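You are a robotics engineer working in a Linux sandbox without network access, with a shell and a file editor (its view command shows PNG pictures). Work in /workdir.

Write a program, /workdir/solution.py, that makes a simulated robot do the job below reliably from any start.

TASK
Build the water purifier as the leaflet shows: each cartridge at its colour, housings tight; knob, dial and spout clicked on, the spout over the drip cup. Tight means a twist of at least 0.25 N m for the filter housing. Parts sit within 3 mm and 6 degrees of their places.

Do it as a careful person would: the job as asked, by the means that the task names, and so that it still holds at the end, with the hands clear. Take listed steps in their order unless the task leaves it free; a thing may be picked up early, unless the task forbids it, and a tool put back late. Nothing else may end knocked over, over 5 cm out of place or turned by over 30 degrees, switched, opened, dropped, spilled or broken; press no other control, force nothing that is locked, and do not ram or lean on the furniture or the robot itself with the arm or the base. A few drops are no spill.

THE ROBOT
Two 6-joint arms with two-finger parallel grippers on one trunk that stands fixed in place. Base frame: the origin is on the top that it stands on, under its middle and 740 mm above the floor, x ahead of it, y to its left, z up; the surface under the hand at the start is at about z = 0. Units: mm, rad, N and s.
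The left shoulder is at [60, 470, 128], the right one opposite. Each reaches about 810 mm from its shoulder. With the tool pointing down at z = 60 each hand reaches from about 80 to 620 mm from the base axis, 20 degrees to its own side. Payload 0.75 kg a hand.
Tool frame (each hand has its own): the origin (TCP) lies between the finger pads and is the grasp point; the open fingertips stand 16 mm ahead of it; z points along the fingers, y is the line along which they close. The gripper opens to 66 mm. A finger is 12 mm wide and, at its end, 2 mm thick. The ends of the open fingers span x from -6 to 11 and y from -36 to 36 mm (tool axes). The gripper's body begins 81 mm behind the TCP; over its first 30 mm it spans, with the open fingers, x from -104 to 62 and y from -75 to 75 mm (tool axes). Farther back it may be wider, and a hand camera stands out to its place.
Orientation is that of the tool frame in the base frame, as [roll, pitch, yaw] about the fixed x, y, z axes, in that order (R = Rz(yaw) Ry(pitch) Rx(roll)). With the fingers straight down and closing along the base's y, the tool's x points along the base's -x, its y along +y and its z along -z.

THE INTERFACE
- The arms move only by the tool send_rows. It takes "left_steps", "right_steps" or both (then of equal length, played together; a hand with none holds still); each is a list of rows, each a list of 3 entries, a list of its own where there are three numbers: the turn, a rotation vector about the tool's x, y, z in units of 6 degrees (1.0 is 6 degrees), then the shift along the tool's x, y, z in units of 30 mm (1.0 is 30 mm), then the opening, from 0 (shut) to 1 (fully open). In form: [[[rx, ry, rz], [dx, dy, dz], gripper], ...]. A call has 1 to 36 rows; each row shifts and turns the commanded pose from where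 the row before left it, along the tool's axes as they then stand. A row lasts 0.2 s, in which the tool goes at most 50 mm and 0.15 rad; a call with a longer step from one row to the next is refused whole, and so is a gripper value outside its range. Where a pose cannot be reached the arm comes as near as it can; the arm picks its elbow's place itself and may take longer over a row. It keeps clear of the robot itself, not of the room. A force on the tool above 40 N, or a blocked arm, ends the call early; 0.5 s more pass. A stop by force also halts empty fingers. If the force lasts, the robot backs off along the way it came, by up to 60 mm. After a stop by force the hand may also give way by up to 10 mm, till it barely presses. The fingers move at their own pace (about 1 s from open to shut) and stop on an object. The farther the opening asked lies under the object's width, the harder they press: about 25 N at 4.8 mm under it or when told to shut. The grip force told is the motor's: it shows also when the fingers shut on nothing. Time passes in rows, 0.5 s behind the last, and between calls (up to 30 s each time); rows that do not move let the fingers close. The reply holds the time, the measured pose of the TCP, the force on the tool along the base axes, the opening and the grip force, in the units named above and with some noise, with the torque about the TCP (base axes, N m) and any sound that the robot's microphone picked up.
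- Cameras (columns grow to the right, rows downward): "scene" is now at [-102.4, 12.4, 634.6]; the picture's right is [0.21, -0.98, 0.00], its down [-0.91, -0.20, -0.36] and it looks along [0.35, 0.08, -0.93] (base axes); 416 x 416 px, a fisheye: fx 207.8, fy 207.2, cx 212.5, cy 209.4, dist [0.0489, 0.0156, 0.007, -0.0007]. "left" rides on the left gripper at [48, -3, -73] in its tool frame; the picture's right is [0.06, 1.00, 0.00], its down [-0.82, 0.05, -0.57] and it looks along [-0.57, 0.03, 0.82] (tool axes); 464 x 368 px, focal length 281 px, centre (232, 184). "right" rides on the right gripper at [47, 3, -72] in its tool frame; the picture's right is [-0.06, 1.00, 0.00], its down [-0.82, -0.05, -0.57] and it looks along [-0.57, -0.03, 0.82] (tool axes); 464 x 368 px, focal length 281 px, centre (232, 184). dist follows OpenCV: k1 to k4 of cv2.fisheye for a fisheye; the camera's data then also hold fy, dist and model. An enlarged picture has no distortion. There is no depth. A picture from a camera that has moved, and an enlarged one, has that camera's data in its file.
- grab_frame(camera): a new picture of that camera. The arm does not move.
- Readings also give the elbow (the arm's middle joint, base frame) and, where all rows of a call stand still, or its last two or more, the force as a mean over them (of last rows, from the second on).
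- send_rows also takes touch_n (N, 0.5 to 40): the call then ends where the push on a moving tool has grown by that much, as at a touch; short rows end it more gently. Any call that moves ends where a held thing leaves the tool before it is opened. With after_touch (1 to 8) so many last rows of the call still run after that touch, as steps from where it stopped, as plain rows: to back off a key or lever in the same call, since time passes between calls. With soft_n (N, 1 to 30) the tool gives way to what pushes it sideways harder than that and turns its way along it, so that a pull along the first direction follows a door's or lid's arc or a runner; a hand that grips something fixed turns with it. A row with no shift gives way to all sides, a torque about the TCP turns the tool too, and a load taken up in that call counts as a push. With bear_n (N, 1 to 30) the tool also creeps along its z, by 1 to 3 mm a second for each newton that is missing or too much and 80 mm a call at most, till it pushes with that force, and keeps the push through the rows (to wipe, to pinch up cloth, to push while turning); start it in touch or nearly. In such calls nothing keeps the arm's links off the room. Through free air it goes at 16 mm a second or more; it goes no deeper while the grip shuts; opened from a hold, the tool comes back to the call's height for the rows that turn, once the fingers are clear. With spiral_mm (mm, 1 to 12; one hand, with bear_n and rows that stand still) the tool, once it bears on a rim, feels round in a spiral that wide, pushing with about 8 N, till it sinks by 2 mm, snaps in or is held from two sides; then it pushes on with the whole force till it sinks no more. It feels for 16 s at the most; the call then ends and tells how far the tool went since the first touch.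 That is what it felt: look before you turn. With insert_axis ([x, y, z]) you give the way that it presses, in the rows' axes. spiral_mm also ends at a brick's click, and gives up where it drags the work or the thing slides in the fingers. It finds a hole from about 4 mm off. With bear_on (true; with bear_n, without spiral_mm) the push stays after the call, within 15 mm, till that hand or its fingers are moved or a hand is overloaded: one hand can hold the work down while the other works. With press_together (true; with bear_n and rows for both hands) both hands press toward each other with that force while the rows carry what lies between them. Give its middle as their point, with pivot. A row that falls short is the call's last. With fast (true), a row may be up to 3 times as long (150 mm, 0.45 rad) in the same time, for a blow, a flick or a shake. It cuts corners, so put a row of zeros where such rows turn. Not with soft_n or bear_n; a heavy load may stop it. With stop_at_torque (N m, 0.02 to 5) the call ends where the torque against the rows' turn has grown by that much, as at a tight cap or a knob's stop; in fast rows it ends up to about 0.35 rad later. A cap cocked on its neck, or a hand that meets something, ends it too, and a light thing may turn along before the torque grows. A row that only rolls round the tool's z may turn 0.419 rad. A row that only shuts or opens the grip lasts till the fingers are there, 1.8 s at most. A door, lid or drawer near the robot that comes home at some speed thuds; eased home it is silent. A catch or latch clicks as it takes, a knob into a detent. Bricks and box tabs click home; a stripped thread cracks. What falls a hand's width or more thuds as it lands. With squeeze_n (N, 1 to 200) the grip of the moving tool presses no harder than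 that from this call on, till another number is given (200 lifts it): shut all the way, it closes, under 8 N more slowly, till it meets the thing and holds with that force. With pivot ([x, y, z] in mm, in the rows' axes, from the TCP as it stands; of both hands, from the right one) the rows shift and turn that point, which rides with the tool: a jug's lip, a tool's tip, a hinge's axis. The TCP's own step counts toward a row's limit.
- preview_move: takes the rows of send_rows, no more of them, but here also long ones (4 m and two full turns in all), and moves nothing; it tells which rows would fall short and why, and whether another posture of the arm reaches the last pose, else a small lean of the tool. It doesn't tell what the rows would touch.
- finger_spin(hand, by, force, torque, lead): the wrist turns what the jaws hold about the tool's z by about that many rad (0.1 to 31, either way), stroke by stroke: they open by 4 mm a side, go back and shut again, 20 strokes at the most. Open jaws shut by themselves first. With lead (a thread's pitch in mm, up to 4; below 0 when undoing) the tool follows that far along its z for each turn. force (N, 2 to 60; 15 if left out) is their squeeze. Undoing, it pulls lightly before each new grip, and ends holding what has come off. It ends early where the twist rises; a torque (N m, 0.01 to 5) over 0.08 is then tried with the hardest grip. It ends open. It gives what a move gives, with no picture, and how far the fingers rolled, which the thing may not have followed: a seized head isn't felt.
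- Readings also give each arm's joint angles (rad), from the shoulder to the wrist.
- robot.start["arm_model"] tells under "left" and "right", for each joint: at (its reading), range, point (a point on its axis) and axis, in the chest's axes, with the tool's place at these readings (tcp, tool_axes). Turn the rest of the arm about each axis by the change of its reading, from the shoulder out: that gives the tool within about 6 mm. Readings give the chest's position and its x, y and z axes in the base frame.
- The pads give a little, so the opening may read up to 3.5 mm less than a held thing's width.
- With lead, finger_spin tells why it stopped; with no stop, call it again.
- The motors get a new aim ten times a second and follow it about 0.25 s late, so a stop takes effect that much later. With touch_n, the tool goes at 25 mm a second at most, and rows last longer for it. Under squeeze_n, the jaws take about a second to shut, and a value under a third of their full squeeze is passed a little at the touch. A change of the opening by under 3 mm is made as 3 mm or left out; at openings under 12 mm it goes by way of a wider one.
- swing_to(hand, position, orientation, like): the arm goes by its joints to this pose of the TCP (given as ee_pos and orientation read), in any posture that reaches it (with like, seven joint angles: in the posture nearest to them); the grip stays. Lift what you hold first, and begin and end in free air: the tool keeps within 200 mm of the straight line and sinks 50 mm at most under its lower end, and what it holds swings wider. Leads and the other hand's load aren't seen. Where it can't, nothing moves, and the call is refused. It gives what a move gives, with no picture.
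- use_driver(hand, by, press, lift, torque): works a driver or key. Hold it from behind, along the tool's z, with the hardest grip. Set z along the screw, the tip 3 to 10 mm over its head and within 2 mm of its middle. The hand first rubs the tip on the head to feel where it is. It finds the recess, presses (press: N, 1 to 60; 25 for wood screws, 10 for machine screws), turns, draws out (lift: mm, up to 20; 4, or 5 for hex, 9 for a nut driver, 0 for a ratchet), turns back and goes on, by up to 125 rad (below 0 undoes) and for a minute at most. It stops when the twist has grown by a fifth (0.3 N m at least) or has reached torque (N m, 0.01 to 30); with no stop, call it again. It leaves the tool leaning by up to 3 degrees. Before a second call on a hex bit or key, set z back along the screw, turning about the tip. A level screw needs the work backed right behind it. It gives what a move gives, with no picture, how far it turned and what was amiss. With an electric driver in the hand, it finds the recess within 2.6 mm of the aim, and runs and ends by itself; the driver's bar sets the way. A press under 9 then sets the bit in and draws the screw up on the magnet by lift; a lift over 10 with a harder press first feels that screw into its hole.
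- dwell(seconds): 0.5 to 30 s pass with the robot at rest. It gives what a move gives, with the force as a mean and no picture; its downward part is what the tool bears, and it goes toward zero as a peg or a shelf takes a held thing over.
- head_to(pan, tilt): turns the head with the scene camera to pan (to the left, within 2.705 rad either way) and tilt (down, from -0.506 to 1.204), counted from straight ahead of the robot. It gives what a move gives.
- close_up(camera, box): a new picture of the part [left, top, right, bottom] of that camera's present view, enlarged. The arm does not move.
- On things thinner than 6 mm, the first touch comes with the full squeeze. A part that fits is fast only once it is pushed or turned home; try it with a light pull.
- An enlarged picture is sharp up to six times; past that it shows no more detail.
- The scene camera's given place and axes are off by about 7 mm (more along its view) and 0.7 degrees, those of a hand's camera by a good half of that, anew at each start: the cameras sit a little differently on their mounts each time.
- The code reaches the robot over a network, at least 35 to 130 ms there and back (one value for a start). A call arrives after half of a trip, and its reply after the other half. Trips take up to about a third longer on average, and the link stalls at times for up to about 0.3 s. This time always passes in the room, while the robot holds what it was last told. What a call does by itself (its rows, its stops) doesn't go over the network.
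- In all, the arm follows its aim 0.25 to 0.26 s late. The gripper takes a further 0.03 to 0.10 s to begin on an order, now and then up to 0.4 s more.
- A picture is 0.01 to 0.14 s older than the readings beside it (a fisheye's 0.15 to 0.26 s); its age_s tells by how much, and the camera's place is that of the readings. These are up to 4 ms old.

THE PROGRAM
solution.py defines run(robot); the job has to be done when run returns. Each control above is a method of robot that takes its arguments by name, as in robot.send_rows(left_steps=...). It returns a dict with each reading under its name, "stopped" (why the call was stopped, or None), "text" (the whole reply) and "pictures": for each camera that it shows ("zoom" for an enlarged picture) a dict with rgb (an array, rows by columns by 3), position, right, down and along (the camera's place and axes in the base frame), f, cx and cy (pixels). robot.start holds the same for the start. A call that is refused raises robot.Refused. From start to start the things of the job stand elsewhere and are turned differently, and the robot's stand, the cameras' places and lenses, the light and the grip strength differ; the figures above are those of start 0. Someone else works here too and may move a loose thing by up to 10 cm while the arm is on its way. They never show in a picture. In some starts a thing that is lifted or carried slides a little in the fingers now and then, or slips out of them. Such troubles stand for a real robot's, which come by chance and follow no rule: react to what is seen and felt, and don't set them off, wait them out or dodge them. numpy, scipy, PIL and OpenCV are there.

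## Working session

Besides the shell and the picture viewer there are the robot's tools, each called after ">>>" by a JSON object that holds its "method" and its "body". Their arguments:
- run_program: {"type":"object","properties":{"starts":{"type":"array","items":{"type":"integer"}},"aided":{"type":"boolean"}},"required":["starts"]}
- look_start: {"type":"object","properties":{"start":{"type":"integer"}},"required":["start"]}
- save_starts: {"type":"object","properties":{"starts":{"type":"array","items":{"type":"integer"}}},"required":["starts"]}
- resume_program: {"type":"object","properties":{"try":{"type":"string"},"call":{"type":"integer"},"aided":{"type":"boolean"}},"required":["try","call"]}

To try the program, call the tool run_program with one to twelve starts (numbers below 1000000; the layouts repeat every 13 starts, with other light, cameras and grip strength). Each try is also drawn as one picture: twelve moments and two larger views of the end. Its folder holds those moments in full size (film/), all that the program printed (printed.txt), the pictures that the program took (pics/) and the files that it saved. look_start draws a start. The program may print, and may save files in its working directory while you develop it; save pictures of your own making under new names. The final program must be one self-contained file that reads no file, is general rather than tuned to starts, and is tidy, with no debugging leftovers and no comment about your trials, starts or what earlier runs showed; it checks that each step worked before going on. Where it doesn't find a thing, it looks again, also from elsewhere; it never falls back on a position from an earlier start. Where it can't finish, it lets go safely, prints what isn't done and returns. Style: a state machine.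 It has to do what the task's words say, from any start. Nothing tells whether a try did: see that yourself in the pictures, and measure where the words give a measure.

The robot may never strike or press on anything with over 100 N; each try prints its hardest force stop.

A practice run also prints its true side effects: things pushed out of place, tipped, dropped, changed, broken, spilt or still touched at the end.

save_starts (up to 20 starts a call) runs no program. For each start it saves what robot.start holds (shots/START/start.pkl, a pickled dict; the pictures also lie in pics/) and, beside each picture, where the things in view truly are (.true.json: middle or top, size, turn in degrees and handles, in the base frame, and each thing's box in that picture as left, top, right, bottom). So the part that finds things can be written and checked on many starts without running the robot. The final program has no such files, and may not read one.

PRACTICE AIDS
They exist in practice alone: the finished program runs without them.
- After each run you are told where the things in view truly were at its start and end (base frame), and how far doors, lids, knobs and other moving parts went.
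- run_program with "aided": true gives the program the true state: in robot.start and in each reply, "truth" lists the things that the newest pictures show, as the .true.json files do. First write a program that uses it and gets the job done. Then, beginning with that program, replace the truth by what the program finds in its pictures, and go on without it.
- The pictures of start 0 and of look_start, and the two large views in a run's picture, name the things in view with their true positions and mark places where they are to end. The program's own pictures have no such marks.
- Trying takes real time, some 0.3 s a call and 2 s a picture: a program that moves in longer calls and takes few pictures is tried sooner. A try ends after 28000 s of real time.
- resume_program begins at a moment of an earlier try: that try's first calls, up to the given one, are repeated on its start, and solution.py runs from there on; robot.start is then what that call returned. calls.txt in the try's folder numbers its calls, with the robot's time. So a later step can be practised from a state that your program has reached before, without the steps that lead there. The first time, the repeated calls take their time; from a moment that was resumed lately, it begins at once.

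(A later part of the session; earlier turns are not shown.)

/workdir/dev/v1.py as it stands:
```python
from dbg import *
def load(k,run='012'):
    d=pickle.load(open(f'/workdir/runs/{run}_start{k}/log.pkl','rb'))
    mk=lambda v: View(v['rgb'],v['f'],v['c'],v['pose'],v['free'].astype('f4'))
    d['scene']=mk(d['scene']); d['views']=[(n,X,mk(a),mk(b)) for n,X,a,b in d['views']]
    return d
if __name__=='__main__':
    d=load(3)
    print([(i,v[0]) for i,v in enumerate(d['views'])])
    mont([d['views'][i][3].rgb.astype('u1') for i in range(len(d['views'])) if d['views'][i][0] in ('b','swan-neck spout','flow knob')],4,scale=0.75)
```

```bash
cd /workdir/dev; cat src/80_job.py; cat t_cal.py t_spy.py build.py
```

```text
# ----------------------------------------------------------------- the job

class Job:
    """The state machine. Each state is a method that returns the next state."""

    def __init__(self, rig, head, bench):
        self.rig, self.head, self.bench = rig, head, bench
        self.part = self.move = self.grip = None

    @property
    def arm(self):
        return self.move.arm

    # moving about

    def go(self, arm, pose, *without):
        """Takes a hand, with what it holds, to a pose through free air."""
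        if not arm.aim_known:
            arm.rest()
        points = hand_points(arm.opening)
        if self.grip is not None and arm is self.arm:
            points, without = np.vstack([points, carry(self.grip, surface_points(self.part.kind.shape))]), (self.part,)
        arm.travel(plan_path(arm, arm.solve(pose)[0], points, self.bench.solids(*without)))

    def park(self, arm):
        rest = pose_of(tool_axes(0, 0), arm.told_shoulder + (230, -30 * arm.sign, 170))
        if np.linalg.norm(step_between(arm.pose, rest)[3:]) > 30:
            self.go(arm, rest)

    # looking

    def close_look(self, shape, pose):
        """A wide and an enlarged picture of a shape by the working hand."""
        middle = carry(pose, shape.centre)
        away = np.linalg.norm(middle - carry(self.arm.pose, self.arm.mount[:3, 3]))
        zoom = min(0.95 * away / shape.size, 4)
        return [self.arm.look()] + ([self.arm.look(middle, zoom)] if zoom > 1.3 else [])

    def sight(self, part, doubt):
        """Fits a part that lies within so many mm of where it is thought to be."""
        shape, views = part.kind.shape, self.close_look(part.kind.shape, part.pose)
        upright = shape.round and part.pose[2, 2] > 0.9
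        turns = [0.0] if upright else span(0.1, 0.025)
        steps = grid([0], [0], turns, span(doubt, 1.5), span(doubt, 1.5), span(2, 2))
        about = pose_of(place=part.middle)
        guesses = nudged(about, steps) @ inverse(about) @ part.pose
        fits = [fit_shape(views, shape, pose, [0.006, 0.006, 0.03, 4, 4, 2], 2.5, self.bench.solids(part))
                for pose in best_poses(views[0], shape, guesses, 1.5, 4, 2.5)]
        fit = max(fits, key=lambda fit: fit.found)
        say('sight', part.name, 'found %.2f vis %.2f' % (fit.found, fit.visible), step_between(part.pose, fit.pose) / [DEG, DEG, DEG, 1, 1, 1]); show('sight', views[-1], [(shape, fit.pose)])  #dev
        return fit

    def measure_grip(self):
        """Finds how the part sits in the fingers."""
        shape, tool = self.part.kind.shape, self.arm.pose
        views = self.close_look(shape, tool @ self.grip)
        pinch = carry(inverse(self.grip), PINCH)
        held = About(shape, pinch)
        sway = 0.05 if self.part.kind.wall else 0.015
        fit = fit_shape(views, held, tool @ self.grip @ pose_of(place=pinch), [sway, 0.04, sway, 2, 0.7, 2], 3,
                        axes=tool[:3, :3])
        grip = inverse(tool) @ fit.pose @ pose_of(place=-pinch)
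        say('grip found %.2f vis %.2f' % (fit.found, fit.visible), step_between(self.grip, grip) / [DEG, DEG, DEG, 1, 1, 1], 'opening', self.arm.opening); show('grip', views[-1], [(shape, tool @ grip)])  #dev
        self.grip = grip
        return fit

    def measure_base(self):
        """Where the part's seat is, by the hand that holds the part over it."""
        view, seat = self.arm.look(), self.part.seat
        self.part.pose = self.arm.pose @ self.grip
        shape = About(BASE, seat[:3, 3])
        blockers = [solid for part in self.bench.parts if part.home or part is self.part for solid in part.solids]
        expected = self.bench.base @ pose_of(place=seat[:3, 3])
        fit = fit_shape([view], shape, expected, [0.003, 0.003, 0.005, 1.2, 1.2, 0.7], 3.5, blockers)
        say('base found %.2f vis %.2f' % (fit.found, fit.visible), step_between(expected, fit.pose) / [DEG, DEG, DEG, 1, 1, 1], 'sd', np.sqrt(np.diag(np.linalg.inv(fit.information + np.diag([1e5, 1e5, 4e4, .1, .1, 2]))))[3:]); show('base', view, [(shape, fit.pose)])  #dev
        return fit.pose @ pose_of(seat[:3, :3])

    def tool_for(self, goal):
        """The tool's pose that has the held part at a goal."""
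        if not self.part.kind.shape.round:
            return goal @ inverse(self.grip)
        axes = self.move.put[:3, :3]
        axes = swing(axes @ self.grip[:3, 2], goal[:3, 2]) @ axes
        return pose_of(axes, goal[:3, 3] - axes @ self.grip[:3, 3])

    def held_miss(self):
        """How far the held part's foot is from its goal."""
        return (self.arm.pose @ self.grip)[:3, 3] - self.move.goal[:3, 3]

    # states

    def choose(self):
        self.part = next((part for part in self.bench.parts if not part.home), None)
        return self.plan if self.part else None

    def plan(self):
        self.move = self.bench.plan(self.part)
        say('PLAN', self.part.name, self.arm.side, 'merit %.2f' % self.move.merit, 'seat' if self.move.to_seat else self.move.goal[:2, 3], 'leans', angle_between(self.move.take[:3, 2], -UP) / DEG, angle_between(self.move.put[:3, 2], -UP) / DEG)  #dev
        return self.approach

    def approach(self):
        for arm in self.rig.arms:
            if arm is not self.arm:
                self.park(arm)
        self.arm.set_jaw(spread_for(self.part.kind))
        self.go(self.arm, backed(self.move.take))
        return self.locate

    def locate(self):
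        fit = self.sight(self.part, 12)
        if fit.found < 0.4:
            raise Trouble(f"the {self.part.name} is not where it was")
        self.move.take = fit.pose @ inverse(self.part.pose) @ self.move.take
        if self.part.kind.shape.round and self.part.pose[2, 2] > 0.9:
            self.move.take = shifted(self.part.pose @ inverse(fit.pose) @ self.move.take, fit.pose[:3, 3] - self.part.pose[:3, 3])
            fit.pose[:3, :3] = self.part.pose[:3, :3]
        self.part.pose = fit.pose
        return self.grasp

    def grasp(self):
        arm, kind, take = self.arm, self.part.kind, self.move.take
        arm.glide(backed(take, 38))
        arm.settle(backed(take, 38), 2.5)
        arm.glide(take, 45)
        error = arm.settle(take, 1.0)
        self.grip = inverse(arm.pose) @ self.part.pose
        arm.set_jaw(0, kind.squeeze)
        say('grasp err %.1f' % error, 'opening', arm.opening, 'force', arm.reads('finger_force'), 'shift', step_between(self.part.pose, arm.pose @ self.grip)[3:])  #dev
        self.grip[1, 3] += carry(inverse(take) @ self.part.pose - self.grip, UP * kind.hold)[1]
        return self.lift

    def lift(self):
        self.arm.glide(shifted(self.arm.pose, UP * lift_for(self.part.kind)), 40)
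        self.measure_grip()
        return self.bring

    def bring(self):
        rise = self.part.kind.entry + HOVER if self.move.to_seat else lift_for(self.part.kind)
        self.go(self.arm, shifted(self.tool_for(self.move.goal), UP * rise))
        return self.align

    def align(self):
        if self.part.kind is not BOWL:
            self.measure_grip()
        if self.move.to_seat:
            self.move.goal = self.measure_base()
        if self.part.kind is SEAL:
            return self.hook_ring
        over = shifted(self.tool_for(self.move.goal), UP * (self.part.kind.entry * self.move.to_seat + 4))
        self.arm.glide(over, 30)
        error = self.arm.settle(over, 0.5, self.grip[:3, 3], 9)
        say('aligned %.1f' % error, self.held_miss())  #dev
        return self.insert

    def hook_ring(self):
        """Dips the ring's free side over the head, draws it against the head and lowers the held side."""
        arm, goal = self.arm, self.move.goal
        tool = self.tool_for(goal)
        side = unit((carry(tool, PINCH) - goal[:3, 3]) * (1, 1, 0))
        wall = pose_of(place=goal[:3, 3] + side * SEAL.wall)

        def at(height, beyond, tilt):
            step = np.r_[np.cross(side, UP) * tilt * DEG, UP * (SEAL.entry + height) - side * beyond]
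            return nudged(wall, step) @ inverse(wall) @ tool

        def where(tag): P = arm.pose @ self.grip; d = P[:3, 3] - goal[:3, 3]; say(tag, 'beyond %.1f lat %.1f near h %.1f tilt %.1f' % (-d @ side, d @ np.cross(UP, side), d[2] - 16 + 27 * np.sin(np.arcsin(-P[:3, 2] @ side)), np.arcsin(-P[:3, 2] @ side) / DEG), arm.reads('contact_force'))  #dev
        arm.glide(at(10, 2.5, 7), 30)
        arm.settle(at(10, 2.5, 7), 1.0, self.grip[:3, 3]); where('over')
        arm.follow(arm.line(at(1.5, 2.5, 7), 15), learn=False); where('dip')
        arm.follow(arm.line(at(1.5, -2, 7), 10), learn=False); where('pull')
        arm.follow(arm.line(at(-3.5, -1, 3), 10), learn=False); where('down')
        return self.release

    def descend(self, height):
        """Lowers the held part till its foot is so far over its goal. Returns how much is left of the way."""
        target = shifted(self.arm.pose, UP * (height - self.held_miss()[2]))
        self.arm.follow(self.arm.line(target, 22), learn=False, touch_n=20)
        say('down to %.0f' % height, self.held_miss(), self.arm.reads('contact_force'))  #dev
        return self.held_miss()[2] - height

    def insert(self):
        arm, kind = self.arm, self.part.kind
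        if not self.move.to_seat:
            self.descend(-2)
            return self.release
        heard = len(self.rig.sounds)
        for height in sorted({max(kind.entry - 7, kind.drop - 2), kind.drop - 2}, reverse=True):
            if self.descend(height) > 4:
                stopped = arm.press(max(kind.push, 8), 0.6, spiral_mm=5)
                say('spiral', stopped, self.held_miss(), arm.reads('contact_force'))  #dev
        if kind.push > 20 and "snap" not in self.rig.sounds[heard:]:
            stopped = arm.press(kind.push)
            say('press', stopped, self.held_miss(), arm.reads('contact_force'))  #dev
        say('sounds', self.rig.sounds[heard:])  #dev
        return self.release

    def release(self):
        arm = self.arm
        self.part.pose = arm.pose @ self.grip
        arm.set_jaw(spread_for(self.part.kind))
        self.grip = None
        arm.glide(backed(arm.pose), 60)
        return self.inspect

    def inspect(self):
        self.part.pose = self.move.goal
        fit = self.sight(self.part, 5)
        if self.move.to_seat and self.part.kind is BOWL:
            return self.seize
        self.part.home = self.move.to_seat
        return self.choose

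    def seize(self):
        """Takes a housing that stands on its thread from above."""
        self.move.arm, self.stroke = self.bench.plan_stroke(self.part)
        for arm in self.rig.arms:
            if arm is not self.arm:
                self.park(arm)
        arm, first = self.arm, self.stroke[0]
        say('stroke', arm.side, len(self.stroke), first[:3, 3], angle_between(first[:3, 2], -UP) / DEG)  #dev
        over = shifted(first, UP * (self.move.goal[2, 3] + HOUSING.height + 40 - first[2, 3]))
        arm.set_jaw(FULL_OPENING)
        self.go(arm, over)
        arm.settle(over, 2)
        arm.glide(first, 40)
        arm.settle(first, 1.5)
        self.turned = 0.0
        return self.screw

    def screw(self):
        """One stroke of the wrist."""
        arm, count = self.arm, len(self.stroke) - 1
        if self.turned < 13.5:
            count, pace = min(count, int(np.ceil((13.6 - self.turned) / SPIN_STEP))), 0.14
        else:
            pace = 0.03
        sunk = (self.turned + SPIN_STEP * np.arange(count + 1)) * PITCH / (2 * np.pi)
        path = arm.solve(shifted(self.stroke[:count + 1], -UP * sunk[:, None]))[0]
        arm.set_jaw(0)
        before = arm.pose
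        ticks = np.linspace(0, count, int(count * SPIN_STEP / pace) + 2)[1:]
        stopped = arm.follow(np.stack([np.interp(ticks, np.arange(count + 1), q) for q in path.T], 1), learn=False,
                             stop_at_torque=0.15)
        self.turned += (np.arctan2(*before[1::-1, 1]) - np.arctan2(*arm.pose[1::-1, 1]) + 0.3) % (2 * np.pi) - 0.3
        say('screw', stopped, 'turned %.2f' % self.turned, arm.reads('moment'), arm.opening)  #dev
        if stopped:
            return self.tighten
        arm.set_jaw(LOOSE)
        arm.follow(arm.solve(shifted(self.stroke[count::-1], -UP * sunk[-1]))[0])
        return self.screw

    def tighten(self):
        arm = self.arm
        for _ in range(10):
            about = -UP @ arm.pose[:3, :3]
            arm.send([[(about * 0.02 / (6 * DEG)).tolist(), [0, 0, 0], 0.0]] + [[[0, 0, 0], [0, 0, 0], 0.0]] * 3)
            say('twist', arm.reads('moment'), arm.joints[5])  #dev
            if arm.reads("moment")[2] > 0.55:
                break
        arm.set_jaw(FULL_OPENING)
        arm.rest()
        arm.glide(shifted(arm.pose, UP * (self.move.goal[2, 3] + HOUSING.height + 40 - arm.pose[2, 3])), 60)
        self.part.home = True
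        return self.choose


def park(arm):
    T=pose_of(tool_axes(0,0),arm.shoulder+[230,-arm.sign*30,170])
    arm.rest(); arm.travel([arm.joints,arm.solve(T)[0]])
def keep(v): return dict(rgb=v.rgb.clip(0,255).astype('u1'),f=v.f,c=v.centre,pose=v.pose,free=v.free.astype('u1'))
def calibrate(robot):
    rig=Rig(robot); t0=time.time()
    for a in rig.arms: park(a)
    head=HeadCamera(rig); v=head.look(); fit=find_base(v); say('base',fit.pose[:3,3],heading(fit.pose)/DEG,fit.found,fit.visible,time.time()-t0)
    cal=Calibration(rig.arms,head,v,fit)
    for a in rig.arms: say('fingers',cal.see_fingers(a))
    cal.solve()
    for a in rig.arms:
        n=0
        for lean,roll,dist,u in ((0.2,0,260,0),(0.1,1.3,210,-50),(0.1,-1.3,210,50),(-0.55,2.6,220,0),(-0.55,-2.6,220,0),(0.45,0,240,0),(-0.2,0,260,0)):
            X=carry(cal.base,[u,0,24]); az=np.arctan2(*(X-a.shoulder)[1::-1])
            for extra in (0,.15,.3,.45,.6):
                R=turn(2,az)@turn(1,-extra)@turn(2,-az)@tool_axes(az+roll,lean)
                T=pose_of(R,X-R@(a.mount[:3,3]+a.mount[:3,:3]@unit(np.array([0,-.2,1]))*dist))
                q,room=a.solve(T)
                if room>0.05 and carry(T,hand_points(66))[:,2].min()>110 and carry(T,hand_points(66))[:,0].max()<530: break
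            else: say('skip',lean,roll); continue
            solids=[box((100,-650,0),(650,650,60)),box((150,-650,0),(650,-90,140)),box((545,-300,0),(700,300,280))]
            a.travel(plan_path(a,q,hand_points(66),solids))
            ok=cal.see_base(a,[.16,.08,.05][min(n,2)]); n+=ok
            say(a.side,ok,extra,a.offsets*100,step_between(a.told_mount,a.mount)*[100,100,100,1,1,1],cal.base[:2,3],heading(cal.base)/DEG,round(time.time()-t0),rig.reading['t'])
        T=pose_of(tool_axes(0,0),a.shoulder+[230,-a.sign*30,170]); a.travel(plan_path(a,a.solve(T)[0],hand_points(66),solids))
    say('miss',np.linalg.norm(cal.misses(cal.state)[39:].reshape(-1,6),axis=1),cal.state[30:36],[a.shoulder-a.told_shoulder for a in rig.arms])
    return rig,head,cal
import pickle, time, sys
LOG=open('log.txt','w',buffering=1)
TXT=open('texts.txt','w',buffering=1)
np.set_printoptions(precision=2,suppress=True,linewidth=220)
def say(*a):
    print(*a,file=LOG); print('#',*a,file=TXT)
class Spy:
    def __init__(s,robot,n=0): s.r=robot; s.n=n; s.start=robot.start; s.Refused=robot.Refused; s.truth=robot.start.get('truth')
    def __getattr__(s,name):
        fn=getattr(s.r,name)
        def call(**kw):
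            try: r=fn(**kw)
            except s.Refused as e:
                print('REFUSED',name,e,file=TXT); raise
            s.n+=1
            if r.get('truth'): s.truth=r['truth']
            short={k:(len(v) if k.endswith('steps') else np.round(v,2).tolist() if isinstance(v,(list,float)) else v) for k,v in kw.items()}
            text=r['text'] if name not in('grab_frame','close_up') else ''
            keep=[l for l in text.split('\n') if not l.startswith(('left_','right_','chest','head pan','t:'))]
            print(s.n,name,short,r.get('t'),'|'.join(keep),file=TXT)
            return r
        return call
import os, io
SPY=[None]
def show(tag,view,items):
    im=cv2.resize((255*(np.clip(view.rgb,0,255)/255)**.8).astype('u1'),None,fx=1.25,fy=1.25,interpolation=cv2.INTER_CUBIC)
    for shape,pose in items:
        e=shape.edges(carry(inverse(pose),view.eye)); P=carry(pose,e[:,:3]); u=view.project(P)[0]
        for a,w,ok in zip(u,e[:,9],view.shows(P)):
            if ok: cv2.circle(im,tuple(((a*1.25-.5)*8).astype(int).tolist()),5,(255,0,0) if w>.9 else (0,255,0),-1,cv2.LINE_AA,3)
    cv2.imwrite('v%04d_%s.jpg'%(SPY[0].n,tag),im[...,::-1])
def _shared():
    return {k:v for k,v in globals().items() if isinstance(v,(Kind,Lathe,SwanNeck,Slab,PurifierBase))}
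class _P(pickle.Pickler):
    def persistent_id(s,o):
        if isinstance(o,Spy): return 'robot'
        if isinstance(o,View): return 'view'
        if isinstance(o,(Kind,Lathe,SwanNeck,Slab,PurifierBase)):
            for k,v in _shared().items():
                if v is o: return k
        if isinstance(o,type) and globals().get(o.__name__) is o and o.__module__==Job.__module__: return o.__name__
class _U(pickle.Unpickler):
    def persistent_load(s,k): return SPY[0] if k=='robot' else None if k=='view' else globals()[k]
def save_state(job,state):
    r=job.rig.reading; job.rig.reading={k:v for k,v in r.items() if k not in('pictures','truth')}
    with open('s%04d_%s.pkl'%(SPY[0].n,state),'wb') as f: _P(f).dump((job,state,SPY[0].n))
    job.rig.reading=r
def load_state(robot,path):
    SPY[0]=Spy(robot); job,state,n=_U(open(path,'rb')).load(); SPY[0].n=n; job.rig.take(robot.start); return job,state
def true_pose(t):
    c=np.array(t['centre'],float); yaw=t['yaw']*DEG
    if 'swan' in t['name']:
        R=turn(2,yaw-np.pi/2)@turn(1,t['tilt']*DEG); return pose_of(R,c-R@[31,0,62.5])
    if t['tilt']>45:
        R=turn(2,yaw)@turn(1,t['tilt']*DEG); return pose_of(R,c-R[:,2]*t['size'][2]/2)
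    return pose_of(turn(2,yaw),[*c[:2],t['foot_top_z'][0]])
def truth_of(name):
    T=SPY[0].truth or []; b=[t for t in T if 'base' in t['name']]
    if not b: return ''
    B=inverse(true_pose(b[0]))
    return ' ; '.join('%s z%s tilt %s yaw %d'%(carry(B,t['centre'])[:2].round(),t['foot_top_z'],t['tilt'],t['yaw']-b[0]['yaw']) for t in T if name in t['name'] and np.all(np.abs(carry(B,t['centre'])[:2])<(170,80)))+' base %s %s'%(b[0]['centre'],b[0]['yaw'])
def drive(job,state,until=None):
    state=getattr(job,state)
    while state:
        save_state(job,state.__name__)
        if until and until(job,state.__name__): return
        say('--',SPY[0].n,state.__name__,round(job.rig.reading['t']))
        name=state.__name__; state=state()
        if name in('inspect','tighten'): say('TRUTH',truth_of(job.part.name.rstrip(' 123')))
import glob,sys,re
src=''.join(open(f).read() for f in sorted(glob.glob('/workdir/dev/src/*.py')))
open('/workdir/dev/lib.py','w').write(src+'\ndef say(*a): print(*a)\ndef show(*a): pass\n')
if sys.argv[1:]==['final']:
    src=''.join(l for l in src.splitlines(True) if not l.rstrip().endswith('#dev'))
    open('/workdir/solution.py','w').write(src.rstrip()+'\n')
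elif len(sys.argv)>1:
    open('/workdir/solution.py','w').write(src.rstrip()+'\n'+''.join('\n\n'+open(f).read() for f in sys.argv[1:]))
```

```bash
cd /workdir; cat dev/t4.py dev/p1.py dev/p2.py; ls dev runs
```

```text
def setup(robot):
    robot=SPY[0]=Spy(robot); rig,head,cal=calibrate(robot)
    head.turn_to(0,1.0); T=list(robot.truth); bench=Bench(rig.arms,cal.base)
    fix=cal.base@inverse(true_pose([t for t in T if 'base' in t['name']][0]))
    for p in bench.parts:
        n={'spout':'swan-neck spout'}.get(p.name,p.name.rstrip(' 123')); t=[t for t in T if t['name']==n][0]; T.remove(t); p.pose=fix@true_pose(t)
    bench.fixtures['board']=[cylinder(48,0,13,p.pose[:2,3]) for p in bench.parts[:3]]
    bench.fixtures['peg']=[s.placed(bench.parts[-1].pose@inverse(SPOUT_ON_PEG)) for s in PEG_BLOCK.solids]
    bench.fixtures['leaflet']=[box((560,-250,0),(700,250,260))]
    return Job(rig,head,bench)
from v1 import *
st=pickle.load(open('/workdir/shots/0/start.pkl','rb'))
def layout(k): return load(k) if k in (0,3,8) else load(k+13,'013')
def truth(k): return layout(k)['truth']
class FakeRig:
    def __init__(s,start): s.reading=start; s.arms=[Arm(s,'left'),Arm(s,'right')]
def true_pose(t):
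    c=np.array(t['centre'],float); yaw=t['yaw']*DEG
    if 'spout' in t['name'] and 'swan' in t['name']:
        R=turn(2,yaw-np.pi/2)@turn(1,t['tilt']*DEG); return pose_of(R,c-R@[31,0,62.5])
    if t['tilt']>45:
        R=turn(2,yaw)@turn(1,t['tilt']*DEG); return pose_of(R,c-R[:,2]*t['size'][2]/2)
    return pose_of(turn(2,yaw),[*c[:2],t['foot_top_z'][0]])
def true_parts(T):
    parts=leaflet_steps(); T=list(T)
    for p in parts:
        n={'spout':'swan-neck spout'}.get(p.name,p.name.rstrip(' 123')); t=[t for t in T if t['name']==n][0]; T.remove(t); p.pose=true_pose(t)
    b=[t for t in T if 'base' in t['name']][0]
    return parts,true_pose(b)
if __name__=='__main__':
  rig=FakeRig(st)
  for k in map(int,sys.argv[1:]):
    parts,B=true_parts(truth(k)); out=[]; t0=time.time()
    for p in parts:
        solids=[s.placed(B) for s in BASE.solids]+[s for o in parts if o is not p for s in o.solids]
        G,lean=grasps_of(p.kind); best=(-9,); info=''
        for a in rig.arms:
            A=stances(a,p.kind,p.pose,G,45 if p.kind is SWAN_NECK else 25,solids)[1]; C=stances(a,p.kind,B@p.seat,G,p.kind.entry+10,solids)[1]
            q=np.minimum(A,C)+.2*np.maximum(A,C)-.6*lean; i=q.argmax(); info+=a.side[0]+'%d/%d'%((A>-9).sum(),(C>-9).sum())
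            if q[i]>best[0]: best=(q[i],a.side[0],lean[i]/DEG,min(A[i],C[i]))
        out.append(p.name.split()[-1 if p.name[-1] not in '123e' or 'grille' in p.name else 0][:2]+':'+('%s%d(%.1f)'%best[1:] if best[0]>-9 else '['+info+']')); p.pose=B@p.seat
    print(k,' '.join(out),round(time.time()-t0),flush=True)
from p1 import *
import lib
lib.say=lambda *a:0
rig=FakeRig(st)
def bench_for(k):
    v=layout(k)['scene']; tp,B=true_parts(truth(k)); b=Bench(rig.arms,B); sc=Scan(v,b); b.fixtures+=sc.find_leaflet()
    for p,q in zip(b.parts,tp): p.pose=q.pose
    b.stands[PEG_BLOCK]=level(tp[-1].pose@inverse(SPOUT_ON_PEG)); b.stands[RING_BOARD]=pose_of(turn(2,np.arctan2(*(tp[2].pose-tp[0].pose)[1::-1,3])),(*tp[1].pose[:2,3],0))
    return b
if __name__=='__main__':
  print({k.width:len(grasps_of(k)[0]) for k in (FILTER,BOWL,SWAN_NECK)})
  for k in map(int,sys.argv[1:]):
    b=bench_for(k); out=[]; t0=time.time()
    for p in b.parts:
        s=p.name[:2] if p.name[-1] in '123e' and 'grille' not in p.name else p.name.split()[-1][:3]
        for n in range(5):
            try: m=b.plan(p)
            except Trouble as e: s+=' FAIL'; break
            g=inverse(p.pose)@m.take
            s+=' %s%.1f/%d'%(m.arm.side[0],m.merit,angle_between(g[:3,2],-UP)/DEG)+('' if p.kind is not SWAN_NECK else 'h%d'%g[2,3]); p.pose=m.goal
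            if m.final: break
            s+='>' if p.kind is not SWAN_NECK else '>%d'%(heading(inverse(b.base@p.seat)@m.goal)/DEG)
        p.pose=b.base@p.seat; p.home=True
        if p.kind is BOWL:
            try: a,stv=b.plan_stroke(p); s+=' [%s%d,%d]'%(a.side[0],len(stv)*7.5,angle_between(stv[0][:3,2],-UP)/DEG+.5)
            except Trouble: s+=' [FAIL]'
        out.append(s)
    print(k,' | '.join(out),round(time.time()-t0),flush=True)
dev:
a1.py
a2.py
armfit.py
ba.py
ba2.py
build.py
c1.py
cal2.py
cal3.py
d1.py
d2.py
dbg.py
e1.py
fing.py
fing2.py
fing3.py
grip_view.py
k1.py
k2.py
k3.py
ld.py
lib.py
mont.py
ortho.py
p1.py
p2.py
p3.py
p4.py
play.py
r1.py
r2.py
r3.py
r4.py
r5.py
r6.py
r7.py
reach.py
refine.py
sag.py
sp1.py
src
src_v1
t1.py
t2.py
t3.py
t4.py
t_cal.py
t_spy.py
v1.py
v2.py
x_base.py

runs:
002_start0
003_start0
004_start0
004_start2
004_start8
005_start8
006_start8
007_start8
008_start15
008_start8
009_start8
010_start8
011_start8
012_start0
012_start3
012_start8
013_start14
013_start15
013_start17
013_start18
013_start19
013_start20
013_start22
013_start23
013_start24
013_start25
014_start14
015_start14
016_start14
017_start14
018_start14
019_start14
020_start14
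021_start14
022_start14
023_start14
024_start14
025_start14
026_start14
027_start14
```

```bash
cd /workdir/dev; python3 build.py; export OMP_NUM_THREADS=1; (python3 p2.py 0 1 2 3 4 5 6 > /tmp/p2a.txt 2>&1 &) ; (python3 p2.py 7 8 9 10 11 12 > /tmp/p2b.txt 2>&1 &) ; ls /workdir/start0/pics /workdir/runs/027_start14 | head -50; cat /workdir/runs/027_start14/log.txt | cut -c1-250 | tail -40
```

```text
/workdir/runs/027_start14:
calls.txt
film
film.png
log.txt
pics
printed.txt
s0556_approach.pkl
s0556_choose.pkl
s0556_plan.pkl
s0558_locate.pkl
s0560_grasp.pkl
s0564_lift.pkl
s0567_bring.pkl
s0568_align.pkl
s0581_insert.pkl
s0584_release.pkl
s0586_inspect.pkl
s0588_approach.pkl
s0588_choose.pkl
s0588_plan.pkl
s0591_locate.pkl
s0593_grasp.pkl
s0599_lift.pkl
s0602_bring.pkl
s0603_align.pkl
s0612_insert.pkl
s0613_release.pkl
s0615_inspect.pkl
s0617_approach.pkl
s0617_choose.pkl
s0617_plan.pkl
s0619_locate.pkl
s0621_grasp.pkl
s0629_lift.pkl
s0632_bring.pkl
s0633_align.pkl
s0646_insert.pkl
s0648_release.pkl
s0650_inspect.pkl
s0652_approach.pkl
s0652_choose.pkl
s0652_plan.pkl
s0655_locate.pkl
s0656_grasp.pkl
s0660_lift.pkl
s0662_bring.pkl
s0663_align.pkl
s0675_insert.pkl
solution.py
  settle False miss [-0.16  0.71 -0.47] step [0.   0.   1.99 0.   0.   0.  ] went [ 0.19 -0.39  0.47 -0.15 -0.06  0.31] aim-read [  0.65 -15.59  -2.92   0.14  -5.17  -3.99] bias [ 0.84 -5.49  5.16 -0.01 -4.23 -3.68] [0.5, -0.6, -2.2] [-0.02, -0.03, -
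  settle False miss [-0.06  0.61 -0.47] step [0.   0.   1.57 0.   0.   0.  ] went [ 0.31  0.1   0.28 -0.31 -0.33  0.58] aim-read [  0.53 -16.07  -2.54   0.3   -4.91  -4.26] bias [ 0.84 -5.49  5.68 -0.01 -4.23 -3.68] [1.5, -2.0, 0.1] [-0.07, -0.06, -0
  settle False miss [ 0.04  0.61 -0.37] step [0.   0.   1.51 0.   0.   0.  ] went [-0.74 -0.09  0.86  1.79 -3.56 -2.2 ] aim-read [  1.58 -15.89  -2.67  -1.8   -1.67  -1.48] bias [ 0.84 -5.49  5.94 -0.01 -4.23 -3.68] [1.2, -0.7, -0.2] [-0.08, -0.03, -
  settle False miss [-0.02  0.98 -0.36] step [-0.84 -1.36  2.67  0.    0.    0.  ] went [ 1.92 -0.9   2.79 -5.18 -5.11  6.08] aim-read [ -1.92 -16.42  -3.18   5.17  -0.12  -9.76] bias [-0.27 -5.67  5.89 -0.01 -4.23 -3.68] [1.4, -2.5, 0.1] [0.11, 0.04
  settle False miss [ 0.23  1.28 -0.28] step [-1.71 -2.09  3.27  0.    0.    0.  ] went [-0.88 -2.94  3.99 -1.43 -8.58  1.04] aim-read [ -1.1  -15.26  -3.83   1.42   3.35  -4.72] bias [-0.6  -5.34  5.6  -0.01 -4.23 -3.68] [1.7, -1.4, -1.1] [-0.07, -0
  settle True miss [-0.08  1.66 -0.78] step [ 1.8   5.06 -8.56 -2.24 22.12 -1.7 ] went [  2.15   6.27  -1.22 -10.25  19.25   2.05] aim-read [ -0.95 -17.06 -10.73   8.    -2.36  -7.43] bias [-0.74 -5.82  2.67  3.19 -3.08 -5.18] [-0.3, 0.8, -1.1] [0.05
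aligned 3.3 [-0.05  2.25 26.55]
-- 646 insert 1282
down to 18 [-0.96  2.86 17.2 ] [0.1, 1.0, -1.3]
down to -2 [-0.11  0.2   0.  ] [1.6, -2.8, 1.1]
sounds []
-- 648 release 1286
-- 650 inspect 1290
sight spout collar found 0.78 vis 0.47 [ 0.12 -0.13 -0.    0.22  0.61  0.16]
TRUTH [128.  34.] z[26.0, 36.0] tilt 0 yaw 26 base [243.0, -9.0, 28.0] 87.0
-- 652 choose 1290
-- 652 plan 1290
PLAN spout right merit 1.24 seat leans 16.479738594556434 15.999999999999993
-- 652 approach 1290
-- 655 locate 1301
sight spout found 0.73 vis 0.74 [-0.21  0.23  3.62 -3.6   0.64  2.13]
-- 656 grasp 1301
  settle False miss [ 0.74  0.13 -1.51] step [-1.36  6.24 -2.78  0.    0.    0.  ] went [ 0.02  5.82  0.08 -0.33 -5.78  1.23] aim-read [ -0.56 -12.21  -9.78  -0.59   4.98  -0.37] bias [ 0.27  1.29  0.93 -0.91  0.2   0.86] [3.6, 2.6, 0.5] [-0.05, 0.08
grasp err 1.0 opening 0.0 force 25.2 shift [-0.89 -0.94  0.25]
-- 660 lift 1308
grip found 0.25 vis 0.50 [-0.56 -2.24  0.01 -2.68 -0.71 -0.09] opening 0.0
-- 662 bring 1310
-- 663 align 1319
grip found 0.05 vis 0.51 [-1.14  0.91  0.12 -0.75  1.97  0.4 ] opening 0.0
base found 0.77 vis 0.02 [ 0.03  0.   -0.03  0.21  0.47  0.45] sd [0.36 0.55 0.61]
  settle False miss [-0.75  1.18  4.57] step [ 1.72 -6.4  -1.94  0.    0.    0.  ] went [ 4.79 -7.76  7.33 -2.62 -2.42  4.86] aim-read [ -3.69 -21.96 -22.52   0.96   5.73  -1.44] bias [-1.85 -1.45 -7.45 -1.66  4.31  3.42] [3.3, 12.7, 2.7] [-0.15, 0.0
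  settle False miss [1.59 1.09 2.31] step [-2.04  0.   -6.03  0.    0.    0.  ] went [-2.25 -0.24 -0.71 -3.46 -1.83  0.14] aim-read [ -1.64 -22.53 -21.76   1.8    5.14   3.28] bias [-1.76 -1.45 -9.57 -1.66  4.31  3.42] [0.2, 2.3, -1.0] [0.09, -0.07, 
  settle False miss [-0.82  1.04  1.83] step [ 1.77 -1.33 -2.91  0.    0.    0.  ] went [-0.05 -4.12  0.05  0.45 -2.87 -0.05] aim-read [  0.05 -19.97 -21.54  -2.1    6.18   3.47] bias [ -1.04  -0.33 -10.76  -1.66   4.31   3.42] [1.3, 5.9, 0.7] [0.11,
  settle False miss [-1.02  0.   -0.82] step [1.61 0.83 0.88 0.   0.   0.  ] went [ 2.07  2.72  1.85 -1.47 -0.02  1.96] aim-read [ -1.5  -23.52 -20.72  -0.18   3.33   1.46] bias [ -1.22  -1.09 -11.15  -1.66   4.31   3.42] [3.8, 12.1, 3.1] [-0.11, -0.
  settle False miss [0.01 0.38 1.5 ] step [ 0.   -1.9  -0.97  0.    0.    0.  ] went [-0.27 -3.22  5.3  -0.39 -2.15  1.53] aim-read [ -0.96 -21.06 -26.41  -1.26   5.46   1.89] bias [ -1.22  -0.56 -13.65  -1.66   4.31   3.42] [-0.3, -2.1, -1.8] [0.1, 
  settle False miss [-0.1   0.87  1.28] step [ 0.    0.   -3.35  0.    0.    0.  ] went [  0.38   3.04 -10.22  -1.92   5.58   1.25] aim-read [ -1.6  -24.89 -15.78   0.26  -2.26   2.17] bias [ -1.22  -0.56 -10.9   -1.66   4.31   3.42] [-1.0, -1.5, -2.
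  settle False miss [-0.55  0.28 -0.15] step [1. 0. 0. 0. 0. 0.] went [-0.03 -2.17  7.71  0.48 -7.39 -0.74] aim-read [ -0.19 -19.7  -27.61  -2.14  10.7    4.16] bias [ -0.81  -0.56 -10.9   -1.66   4.31   3.42] [3.6, 12.6, 1.8] [-0.14, -0.02, -0.02]
  settle False miss [-0.55 -0.06  0.84] step [ 0.84 -2.25  1.52  0.    0.    0.  ] went [-0.17 -1.69  6.39  1.43 -1.27 -0.65] aim-read [  0.2  -22.4  -24.77  -3.09   4.58   4.07] bias [ -0.41  -0.78 -12.85  -1.66   4.31   3.42] [1.7, 4.6, -0.3] [-0.0
  settle False miss [0.   0.88 1.98] step [ 0.   -1.48 -3.08  0.    0.    0.  ] went [ -0.15  -5.31 -10.98  -0.46   7.91   1.13] aim-read [ -0.26 -18.23 -13.95  -1.2   -4.6    2.29] bias [-0.41  0.75 -9.69 -1.66  4.31  3.42] [-3.2, -10.7, -3.2] [0.08
aligned 4.7 [ 0.4  -0.14 23.69]
```

View /workdir/start0/pics/000_scene.png

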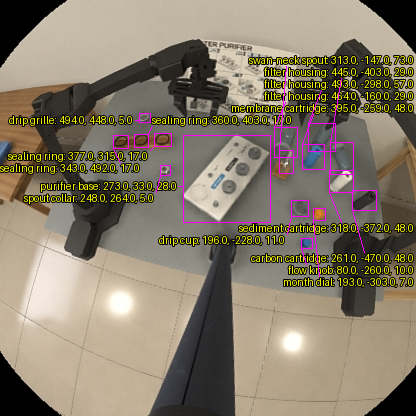

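```bash
cd /workdir/runs; grep -h -E "^PLAN|grasp err|^grip found|^sight|^base found|^aligned|^down|^spiral|^press|sounds" 0{14,15,16,17,18,19,20,21,22,23,24,25,26,27}_start14/log.txt | cut -c1-150 | awk '/PLAN/{print} /grasp err/{print}' | paste - - | sed 's/merit.*leans//' | cut -c1-190 | awk '!s[$2 $3 $4]++'; cat /tmp/p2a.txt /tmp/p2b.txt; grep -h -E "^screw|^twist" 0*_start14/log.txt | tail -32 | cut -c1-150
```

```text
PLAN sealing ring 1 left  24.000000000000004 24.000000000000004	grasp err 0.7 opening 33.3 force 2.8 shift [ 1.5  -1.16  2.71]
PLAN sealing ring 2 left  24.000000000000004 24.000000000000004	grasp err 0.8 opening 37.2 force 0.0 shift [ 0.97 -0.98  2.38]
PLAN sealing ring 3 left  15.999999999999993 15.999999999999993	grasp err 0.7 opening 34.6 force 2.5 shift [ 0.16 -1.38  0.11]
PLAN sediment cartridge right  0.0 0.0	grasp err 0.5 opening 38.2 force 31.9 shift [ 0.24 -0.64 -0.84]
PLAN carbon cartridge right  0.0 0.0	grasp err 0.4 opening 38.5 force 31.8 shift [-0.1 -0.   0. ]
PLAN membrane cartridge right  15.999999999999993 15.999999999999993	grasp err 0.7 opening 38.5 force 32.0 shift [-0.74 -0.41 -0.74]
PLAN filter housing 2 right  43.0 48.0	grasp err 0.2 opening 53.6 force 31.8 shift [ 0.13 -0.25  0.37]
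PLAN filter housing 1 right  5.9999999999999645 85.0	grasp err 0.6 opening 53.6 force 32.1 shift [0.1 0.  0.1]
PLAN filter housing 3 right  3.99999999999995 95.0	grasp err 0.4 opening 53.6 force 31.6 shift [ 0.1   0.21 -0.1 ]
PLAN month dial right  24.000000000000004 24.000000000000004	grasp err 0.9 opening 39.0 force 31.8 shift [ 0.38  0.48 -0.2 ]
PLAN flow knob right  24.000000000000004 24.000000000000004	grasp err 0.8 opening 28.9 force 32.4 shift [-0. -0. -0.]
PLAN drip cup right  39.99999999999999 39.99999999999999	grasp err 1.0 opening 53.6 force 16.0 shift [ 0.21  0.15 -0.22]
PLAN drip grille left  24.000000000000004 24.000000000000004	grasp err 0.8 opening 45.0 force 31.7 shift [ 0.47 -0.02  0.52]
PLAN spout collar left  24.000000000000004 24.000000000000004	grasp err 0.6 opening 34.3 force 31.8 shift [-0.25  0.25  2.42]
PLAN spout right  39.99999999999999 39.99999999999999
grasp err 0.6 opening 53.0 force 32.0 shift [ 0.33 -0.06 -0.01]	PLAN drip grille left  24.000000000000004 24.000000000000004
grasp err 0.8 opening 45.0 force 32.1 shift [ 0.87 -0.45  0.21]	PLAN spout collar left  24.000000000000004 24.000000000000004
grasp err 1.0 opening 34.3 force 32.2 shift [-0.6  -0.58 -0.25]	PLAN spout right  16.479738594556434 15.999999999999993
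grasp err 0.4 opening 9.1 force 32.2 shift [0.44 0.37 0.03]	PLAN drip cup right  39.99999999999999 39.99999999999999
grasp err 0.5 opening 53.0 force 31.7 shift [ 0.1 -0.1  0. ]	PLAN drip grille left  24.000000000000004 24.000000000000004
{40: 50, 54: 50, 10: 419}
0 se l1.2/7 | se l1.6/0 | se l1.3/0 | se r2.4/0 | ca r2.2/0 | me r1.8/23 | fi r1.9/7 [r277,0] | fi r1.1/56 [r277,0] | fi r1.3/75> r1.5/23 [l277,0] | dia r1.2/7 | kno r1.6/30> l2.0/23 | cup r2.2/7> l1.3/37 | gri l1.6/15 | col l0.6/43 | spo FAIL 21
1 se l1.8/0> r1.5/0 | se l1.1/0 | se l1.4/0 | se r2.1/15 | ca r1.9/23 | me r1.7/15 | fi r1.4/36 [r277,0] | fi r1.0/65 [r277,0] | fi r1.3/75> r1.5/15 [l277,0] | dia r1.9/15 | kno r2.0/23 | cup r1.1/37 | gri l2.2/0 | col l1.3/24 | spo r1.3/15h91>90 l1.9/15h90 28
2 se l1.7/0 | se l1.7/0 | se l1.2/7 | se r1.9/30 | ca r2.2/7 | me r2.4/0 | fi r1.8/24 [l277,0] | fi r1.5/65> r1.5/37 [l277,0] | fi r0.9/75 [r277,0] | dia r0.7/15 | kno r1.5/15 | cup r1.6/15 | gri r1.2/23 | col r1.5/23 | spo r2.2/0h91 20
3 se l1.0/0 | se l1.5/0 | se l1.7/0 | se r1.5/37 | ca r1.8/23 | me r1.9/30 | fi r1.5/24 [l277,0] | fi r0.8/30 [l97,8] | fi r1.2/47 [l277,0] | dia r1.5/23 | kno r1.7/23 | cup r1.7/23 | gri l2.2/0 | col l1.7/15 | spo r0.9/42h88 5
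4 se l1.7/0 | se l1.5/0 | se l1.8/0> r1.6/0 | se r1.9/30 | ca r2.2/15 | me r2.4/0 | fi r1.9/23 [r277,0] | fi r1.3/42 [l277,0] | fi r0.6/85 [r277,0] | dia r1.4/23 | kno r1.9/15 | cup r1.8/23 | gri l1.6/15> r1.7/15 | col r1.4/15 | spo r2.2/0h90 14
5 se l1.6/0 | se l2.2/0> r1.6/0 | se l2.2/0> r1.6/0 | se r2.0/30 | ca r2.2/15 | me r2.4/0 | fi r1.5/42 [r127,8] | fi r1.0/43 [l112,8] | fi r1.4/42 [r277,0] | dia r1.5/23 | kno r1.9/15 | cup r2.0/15 | gri l1.0/36 | col r1.3/15 | spo r2.2/0h91 13
6 se l1.7/0 | se l1.3/7 | se l2.0/0> r1.6/0 | se r1.9/30 | ca r2.2/15 | me r2.3/7 | fi r1.3/48 [r127,8] | fi r1.4/65> r1.3/37 [l277,0] | fi r1.4/42 [r277,0] | dia r1.5/23 | kno r2.0/15 | cup r2.1/0 | gri r1.1/30 | col r1.3/15 | spo r2.2/0h91 12
{40: 50, 54: 50, 10: 419}
7 se l1.6/0 | se l1.6/0 | se l1.2/0 | se r2.2/15 | ca r2.3/0 | me r1.9/15 | fi r1.9/7 [r277,0] | fi r1.5/36 [r277,0] | fi r1.0/85> r1.7/15 [r277,0] | dia r0.9/23> l1.9/15 | kno r1.0/7 | cup r1.3/30> l0.9/37 | gri l1.0/37 | col l2.4/0> r0.3/42 | spo r1.2/37h92 13
8 se l1.7/0 | se l1.6/0 | se l1.3/0 | se r2.1/15 | ca r2.1/0 | me r1.9/24 | fi r1.8/15 [l277,0] | fi r1.3/48 [l277,0] | fi r1.4/30 [l277,0] | dia r0.5/36> l1.9/15 | kno l1.1/7 | cup r2.4/0> l0.5/37 | gri l1.3/30 | col r0.9/24> r-0.2/43 | spo r0.1/65h51 28
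9 se l1.2/0 | se l1.6/0 | se l1.7/0 | se r1.9/23 | ca r2.2/0 | me r2.2/15 | fi r1.9/7 [r277,0] | fi r0.9/48 [r277,0] | fi r1.5/36 [l277,0] | dia r1.6/15 | kno r2.1/23 | cup r2.0/15 | gri l2.1/7> r1.1/30 | col l1.5/30 | spo r1.4/30h92>90 l1.4/30h92 17
10 se l1.4/0 | se l1.7/0 | se l1.7/0 | se r1.6/37 | ca r1.8/23 | me r2.0/30 | fi r1.1/48 [l277,0] | fi r1.4/65> l1.5/37 [l277,0] | fi r1.0/65 [l277,0] | dia r1.0/30 | kno r2.0/15 | cup r1.8/23 | gri l1.8/7 | col l1.8/15 | spo r1.2/43h92 16
11 se l1.7/0 | se l1.7/0 | se l0.9/15 | se r1.5/36 | ca r2.1/15 | me r2.4/0 | fi r0.9/56 [l277,0] | fi r1.0/75> r1.0/48 [l277,0] | fi r1.2/56 [r277,0] | dia r1.2/23 | kno r1.6/15 | cup r2.1/7 | gri l1.0/23 | col r1.0/30 | spo r2.2/0h91 11
12 se l2.1/0> r1.7/0 | se l2.1/0> r1.7/0 | se l1.7/0 | se r2.4/0 | ca r2.4/0 | me r2.2/15 | fi r2.1/7 [r277,0] | fi r1.0/75 [r277,0] | fi r1.2/85> r1.9/23 [l277,0] | dia r2.0/15 | kno l1.4/30 | cup l0.8/48 | gri l2.2/0 | col l1.7/24 | spo r0.9/37h92 15
screw None turned 4.71 [-0.47, 0.2, 0.06] 52.8
screw None turned 9.41 [-0.1, 0.12, 0.1] 52.8
screw None turned 13.73 [0.67, -0.24, -0.1] 52.8
screw stopped in row 7 (right hand): the torque grew by the amount asked; the commanded pose is now the measured one turned 15.83 [-0.31, 0.14, 0.04] 
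twist [0.12, 0.28, 0.48] -0.7243885049750683
twist [-0.04, 0.5, 0.61] -0.7057301674099757
screw None turned 1.96 [0.42, 0.24, -0.02] 53.0
screw None turned 3.93 [0.64, 0.2, 0.06] 53.0
screw None turned 5.89 [0.4, 0.26, 0.14] 53.0
screw None turned 7.84 [0.18, 0.31, 0.02] 53.3
screw None turned 9.81 [0.37, 0.24, -0.02] 53.3
screw None turned 11.77 [0.04, 0.29, 0.14] 53.0
screw None turned 13.73 [-0.04, 0.23, 0.14] 53.0
screw None turned 15.69 [0.3, 0.17, -0.06] 53.0
screw stopped in row 12 (right hand): the torque grew by the amount asked; the commanded pose is now the measured one turned 16.00 [-0.16, 0.09, 0.03]
twist [-0.33, 0.28, 0.41] -1.0052092907012797
twist [-0.32, 0.42, 0.56] -0.9896227020590007
screw None turned 3.54 [-0.19, -0.09, 0.1] 52.8
screw None turned 7.07 [-0.42, 0.08, 0.07] 52.8
screw None turned 10.60 [-0.71, 0.25, 0.1] 52.8
screw None turned 13.61 [-0.38, 0.05, 0.06] 52.8
screw stopped in row 3 (left hand): the torque grew by the amount asked; the commanded pose is now the measured one turned 13.66 [0.38, 0.03, -0.01] 5
twist [-0.32, -0.04, 0.18] 1.350419915977863
twist [-0.37, -0.05, 0.14] 1.3310690934404705
twist [0.75, 0.01, 0.14] 1.3032635874966094
twist [-0.06, 0.02, 0.13] 1.2831251537395287
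twist [-0.02, -0.02, 0.14] 1.2663004349069762
twist [-0.22, -0.02, 0.17] 1.2486759685127957
twist [-0.28, 0.02, 0.16] 1.2232397249462195
twist [-0.23, 0.05, 0.13] 1.206012067843731
twist [-0.06, 0.01, 0.14] 1.1816856549361099
twist [0.01, 0.05, 0.13] 1.164821734133008
```

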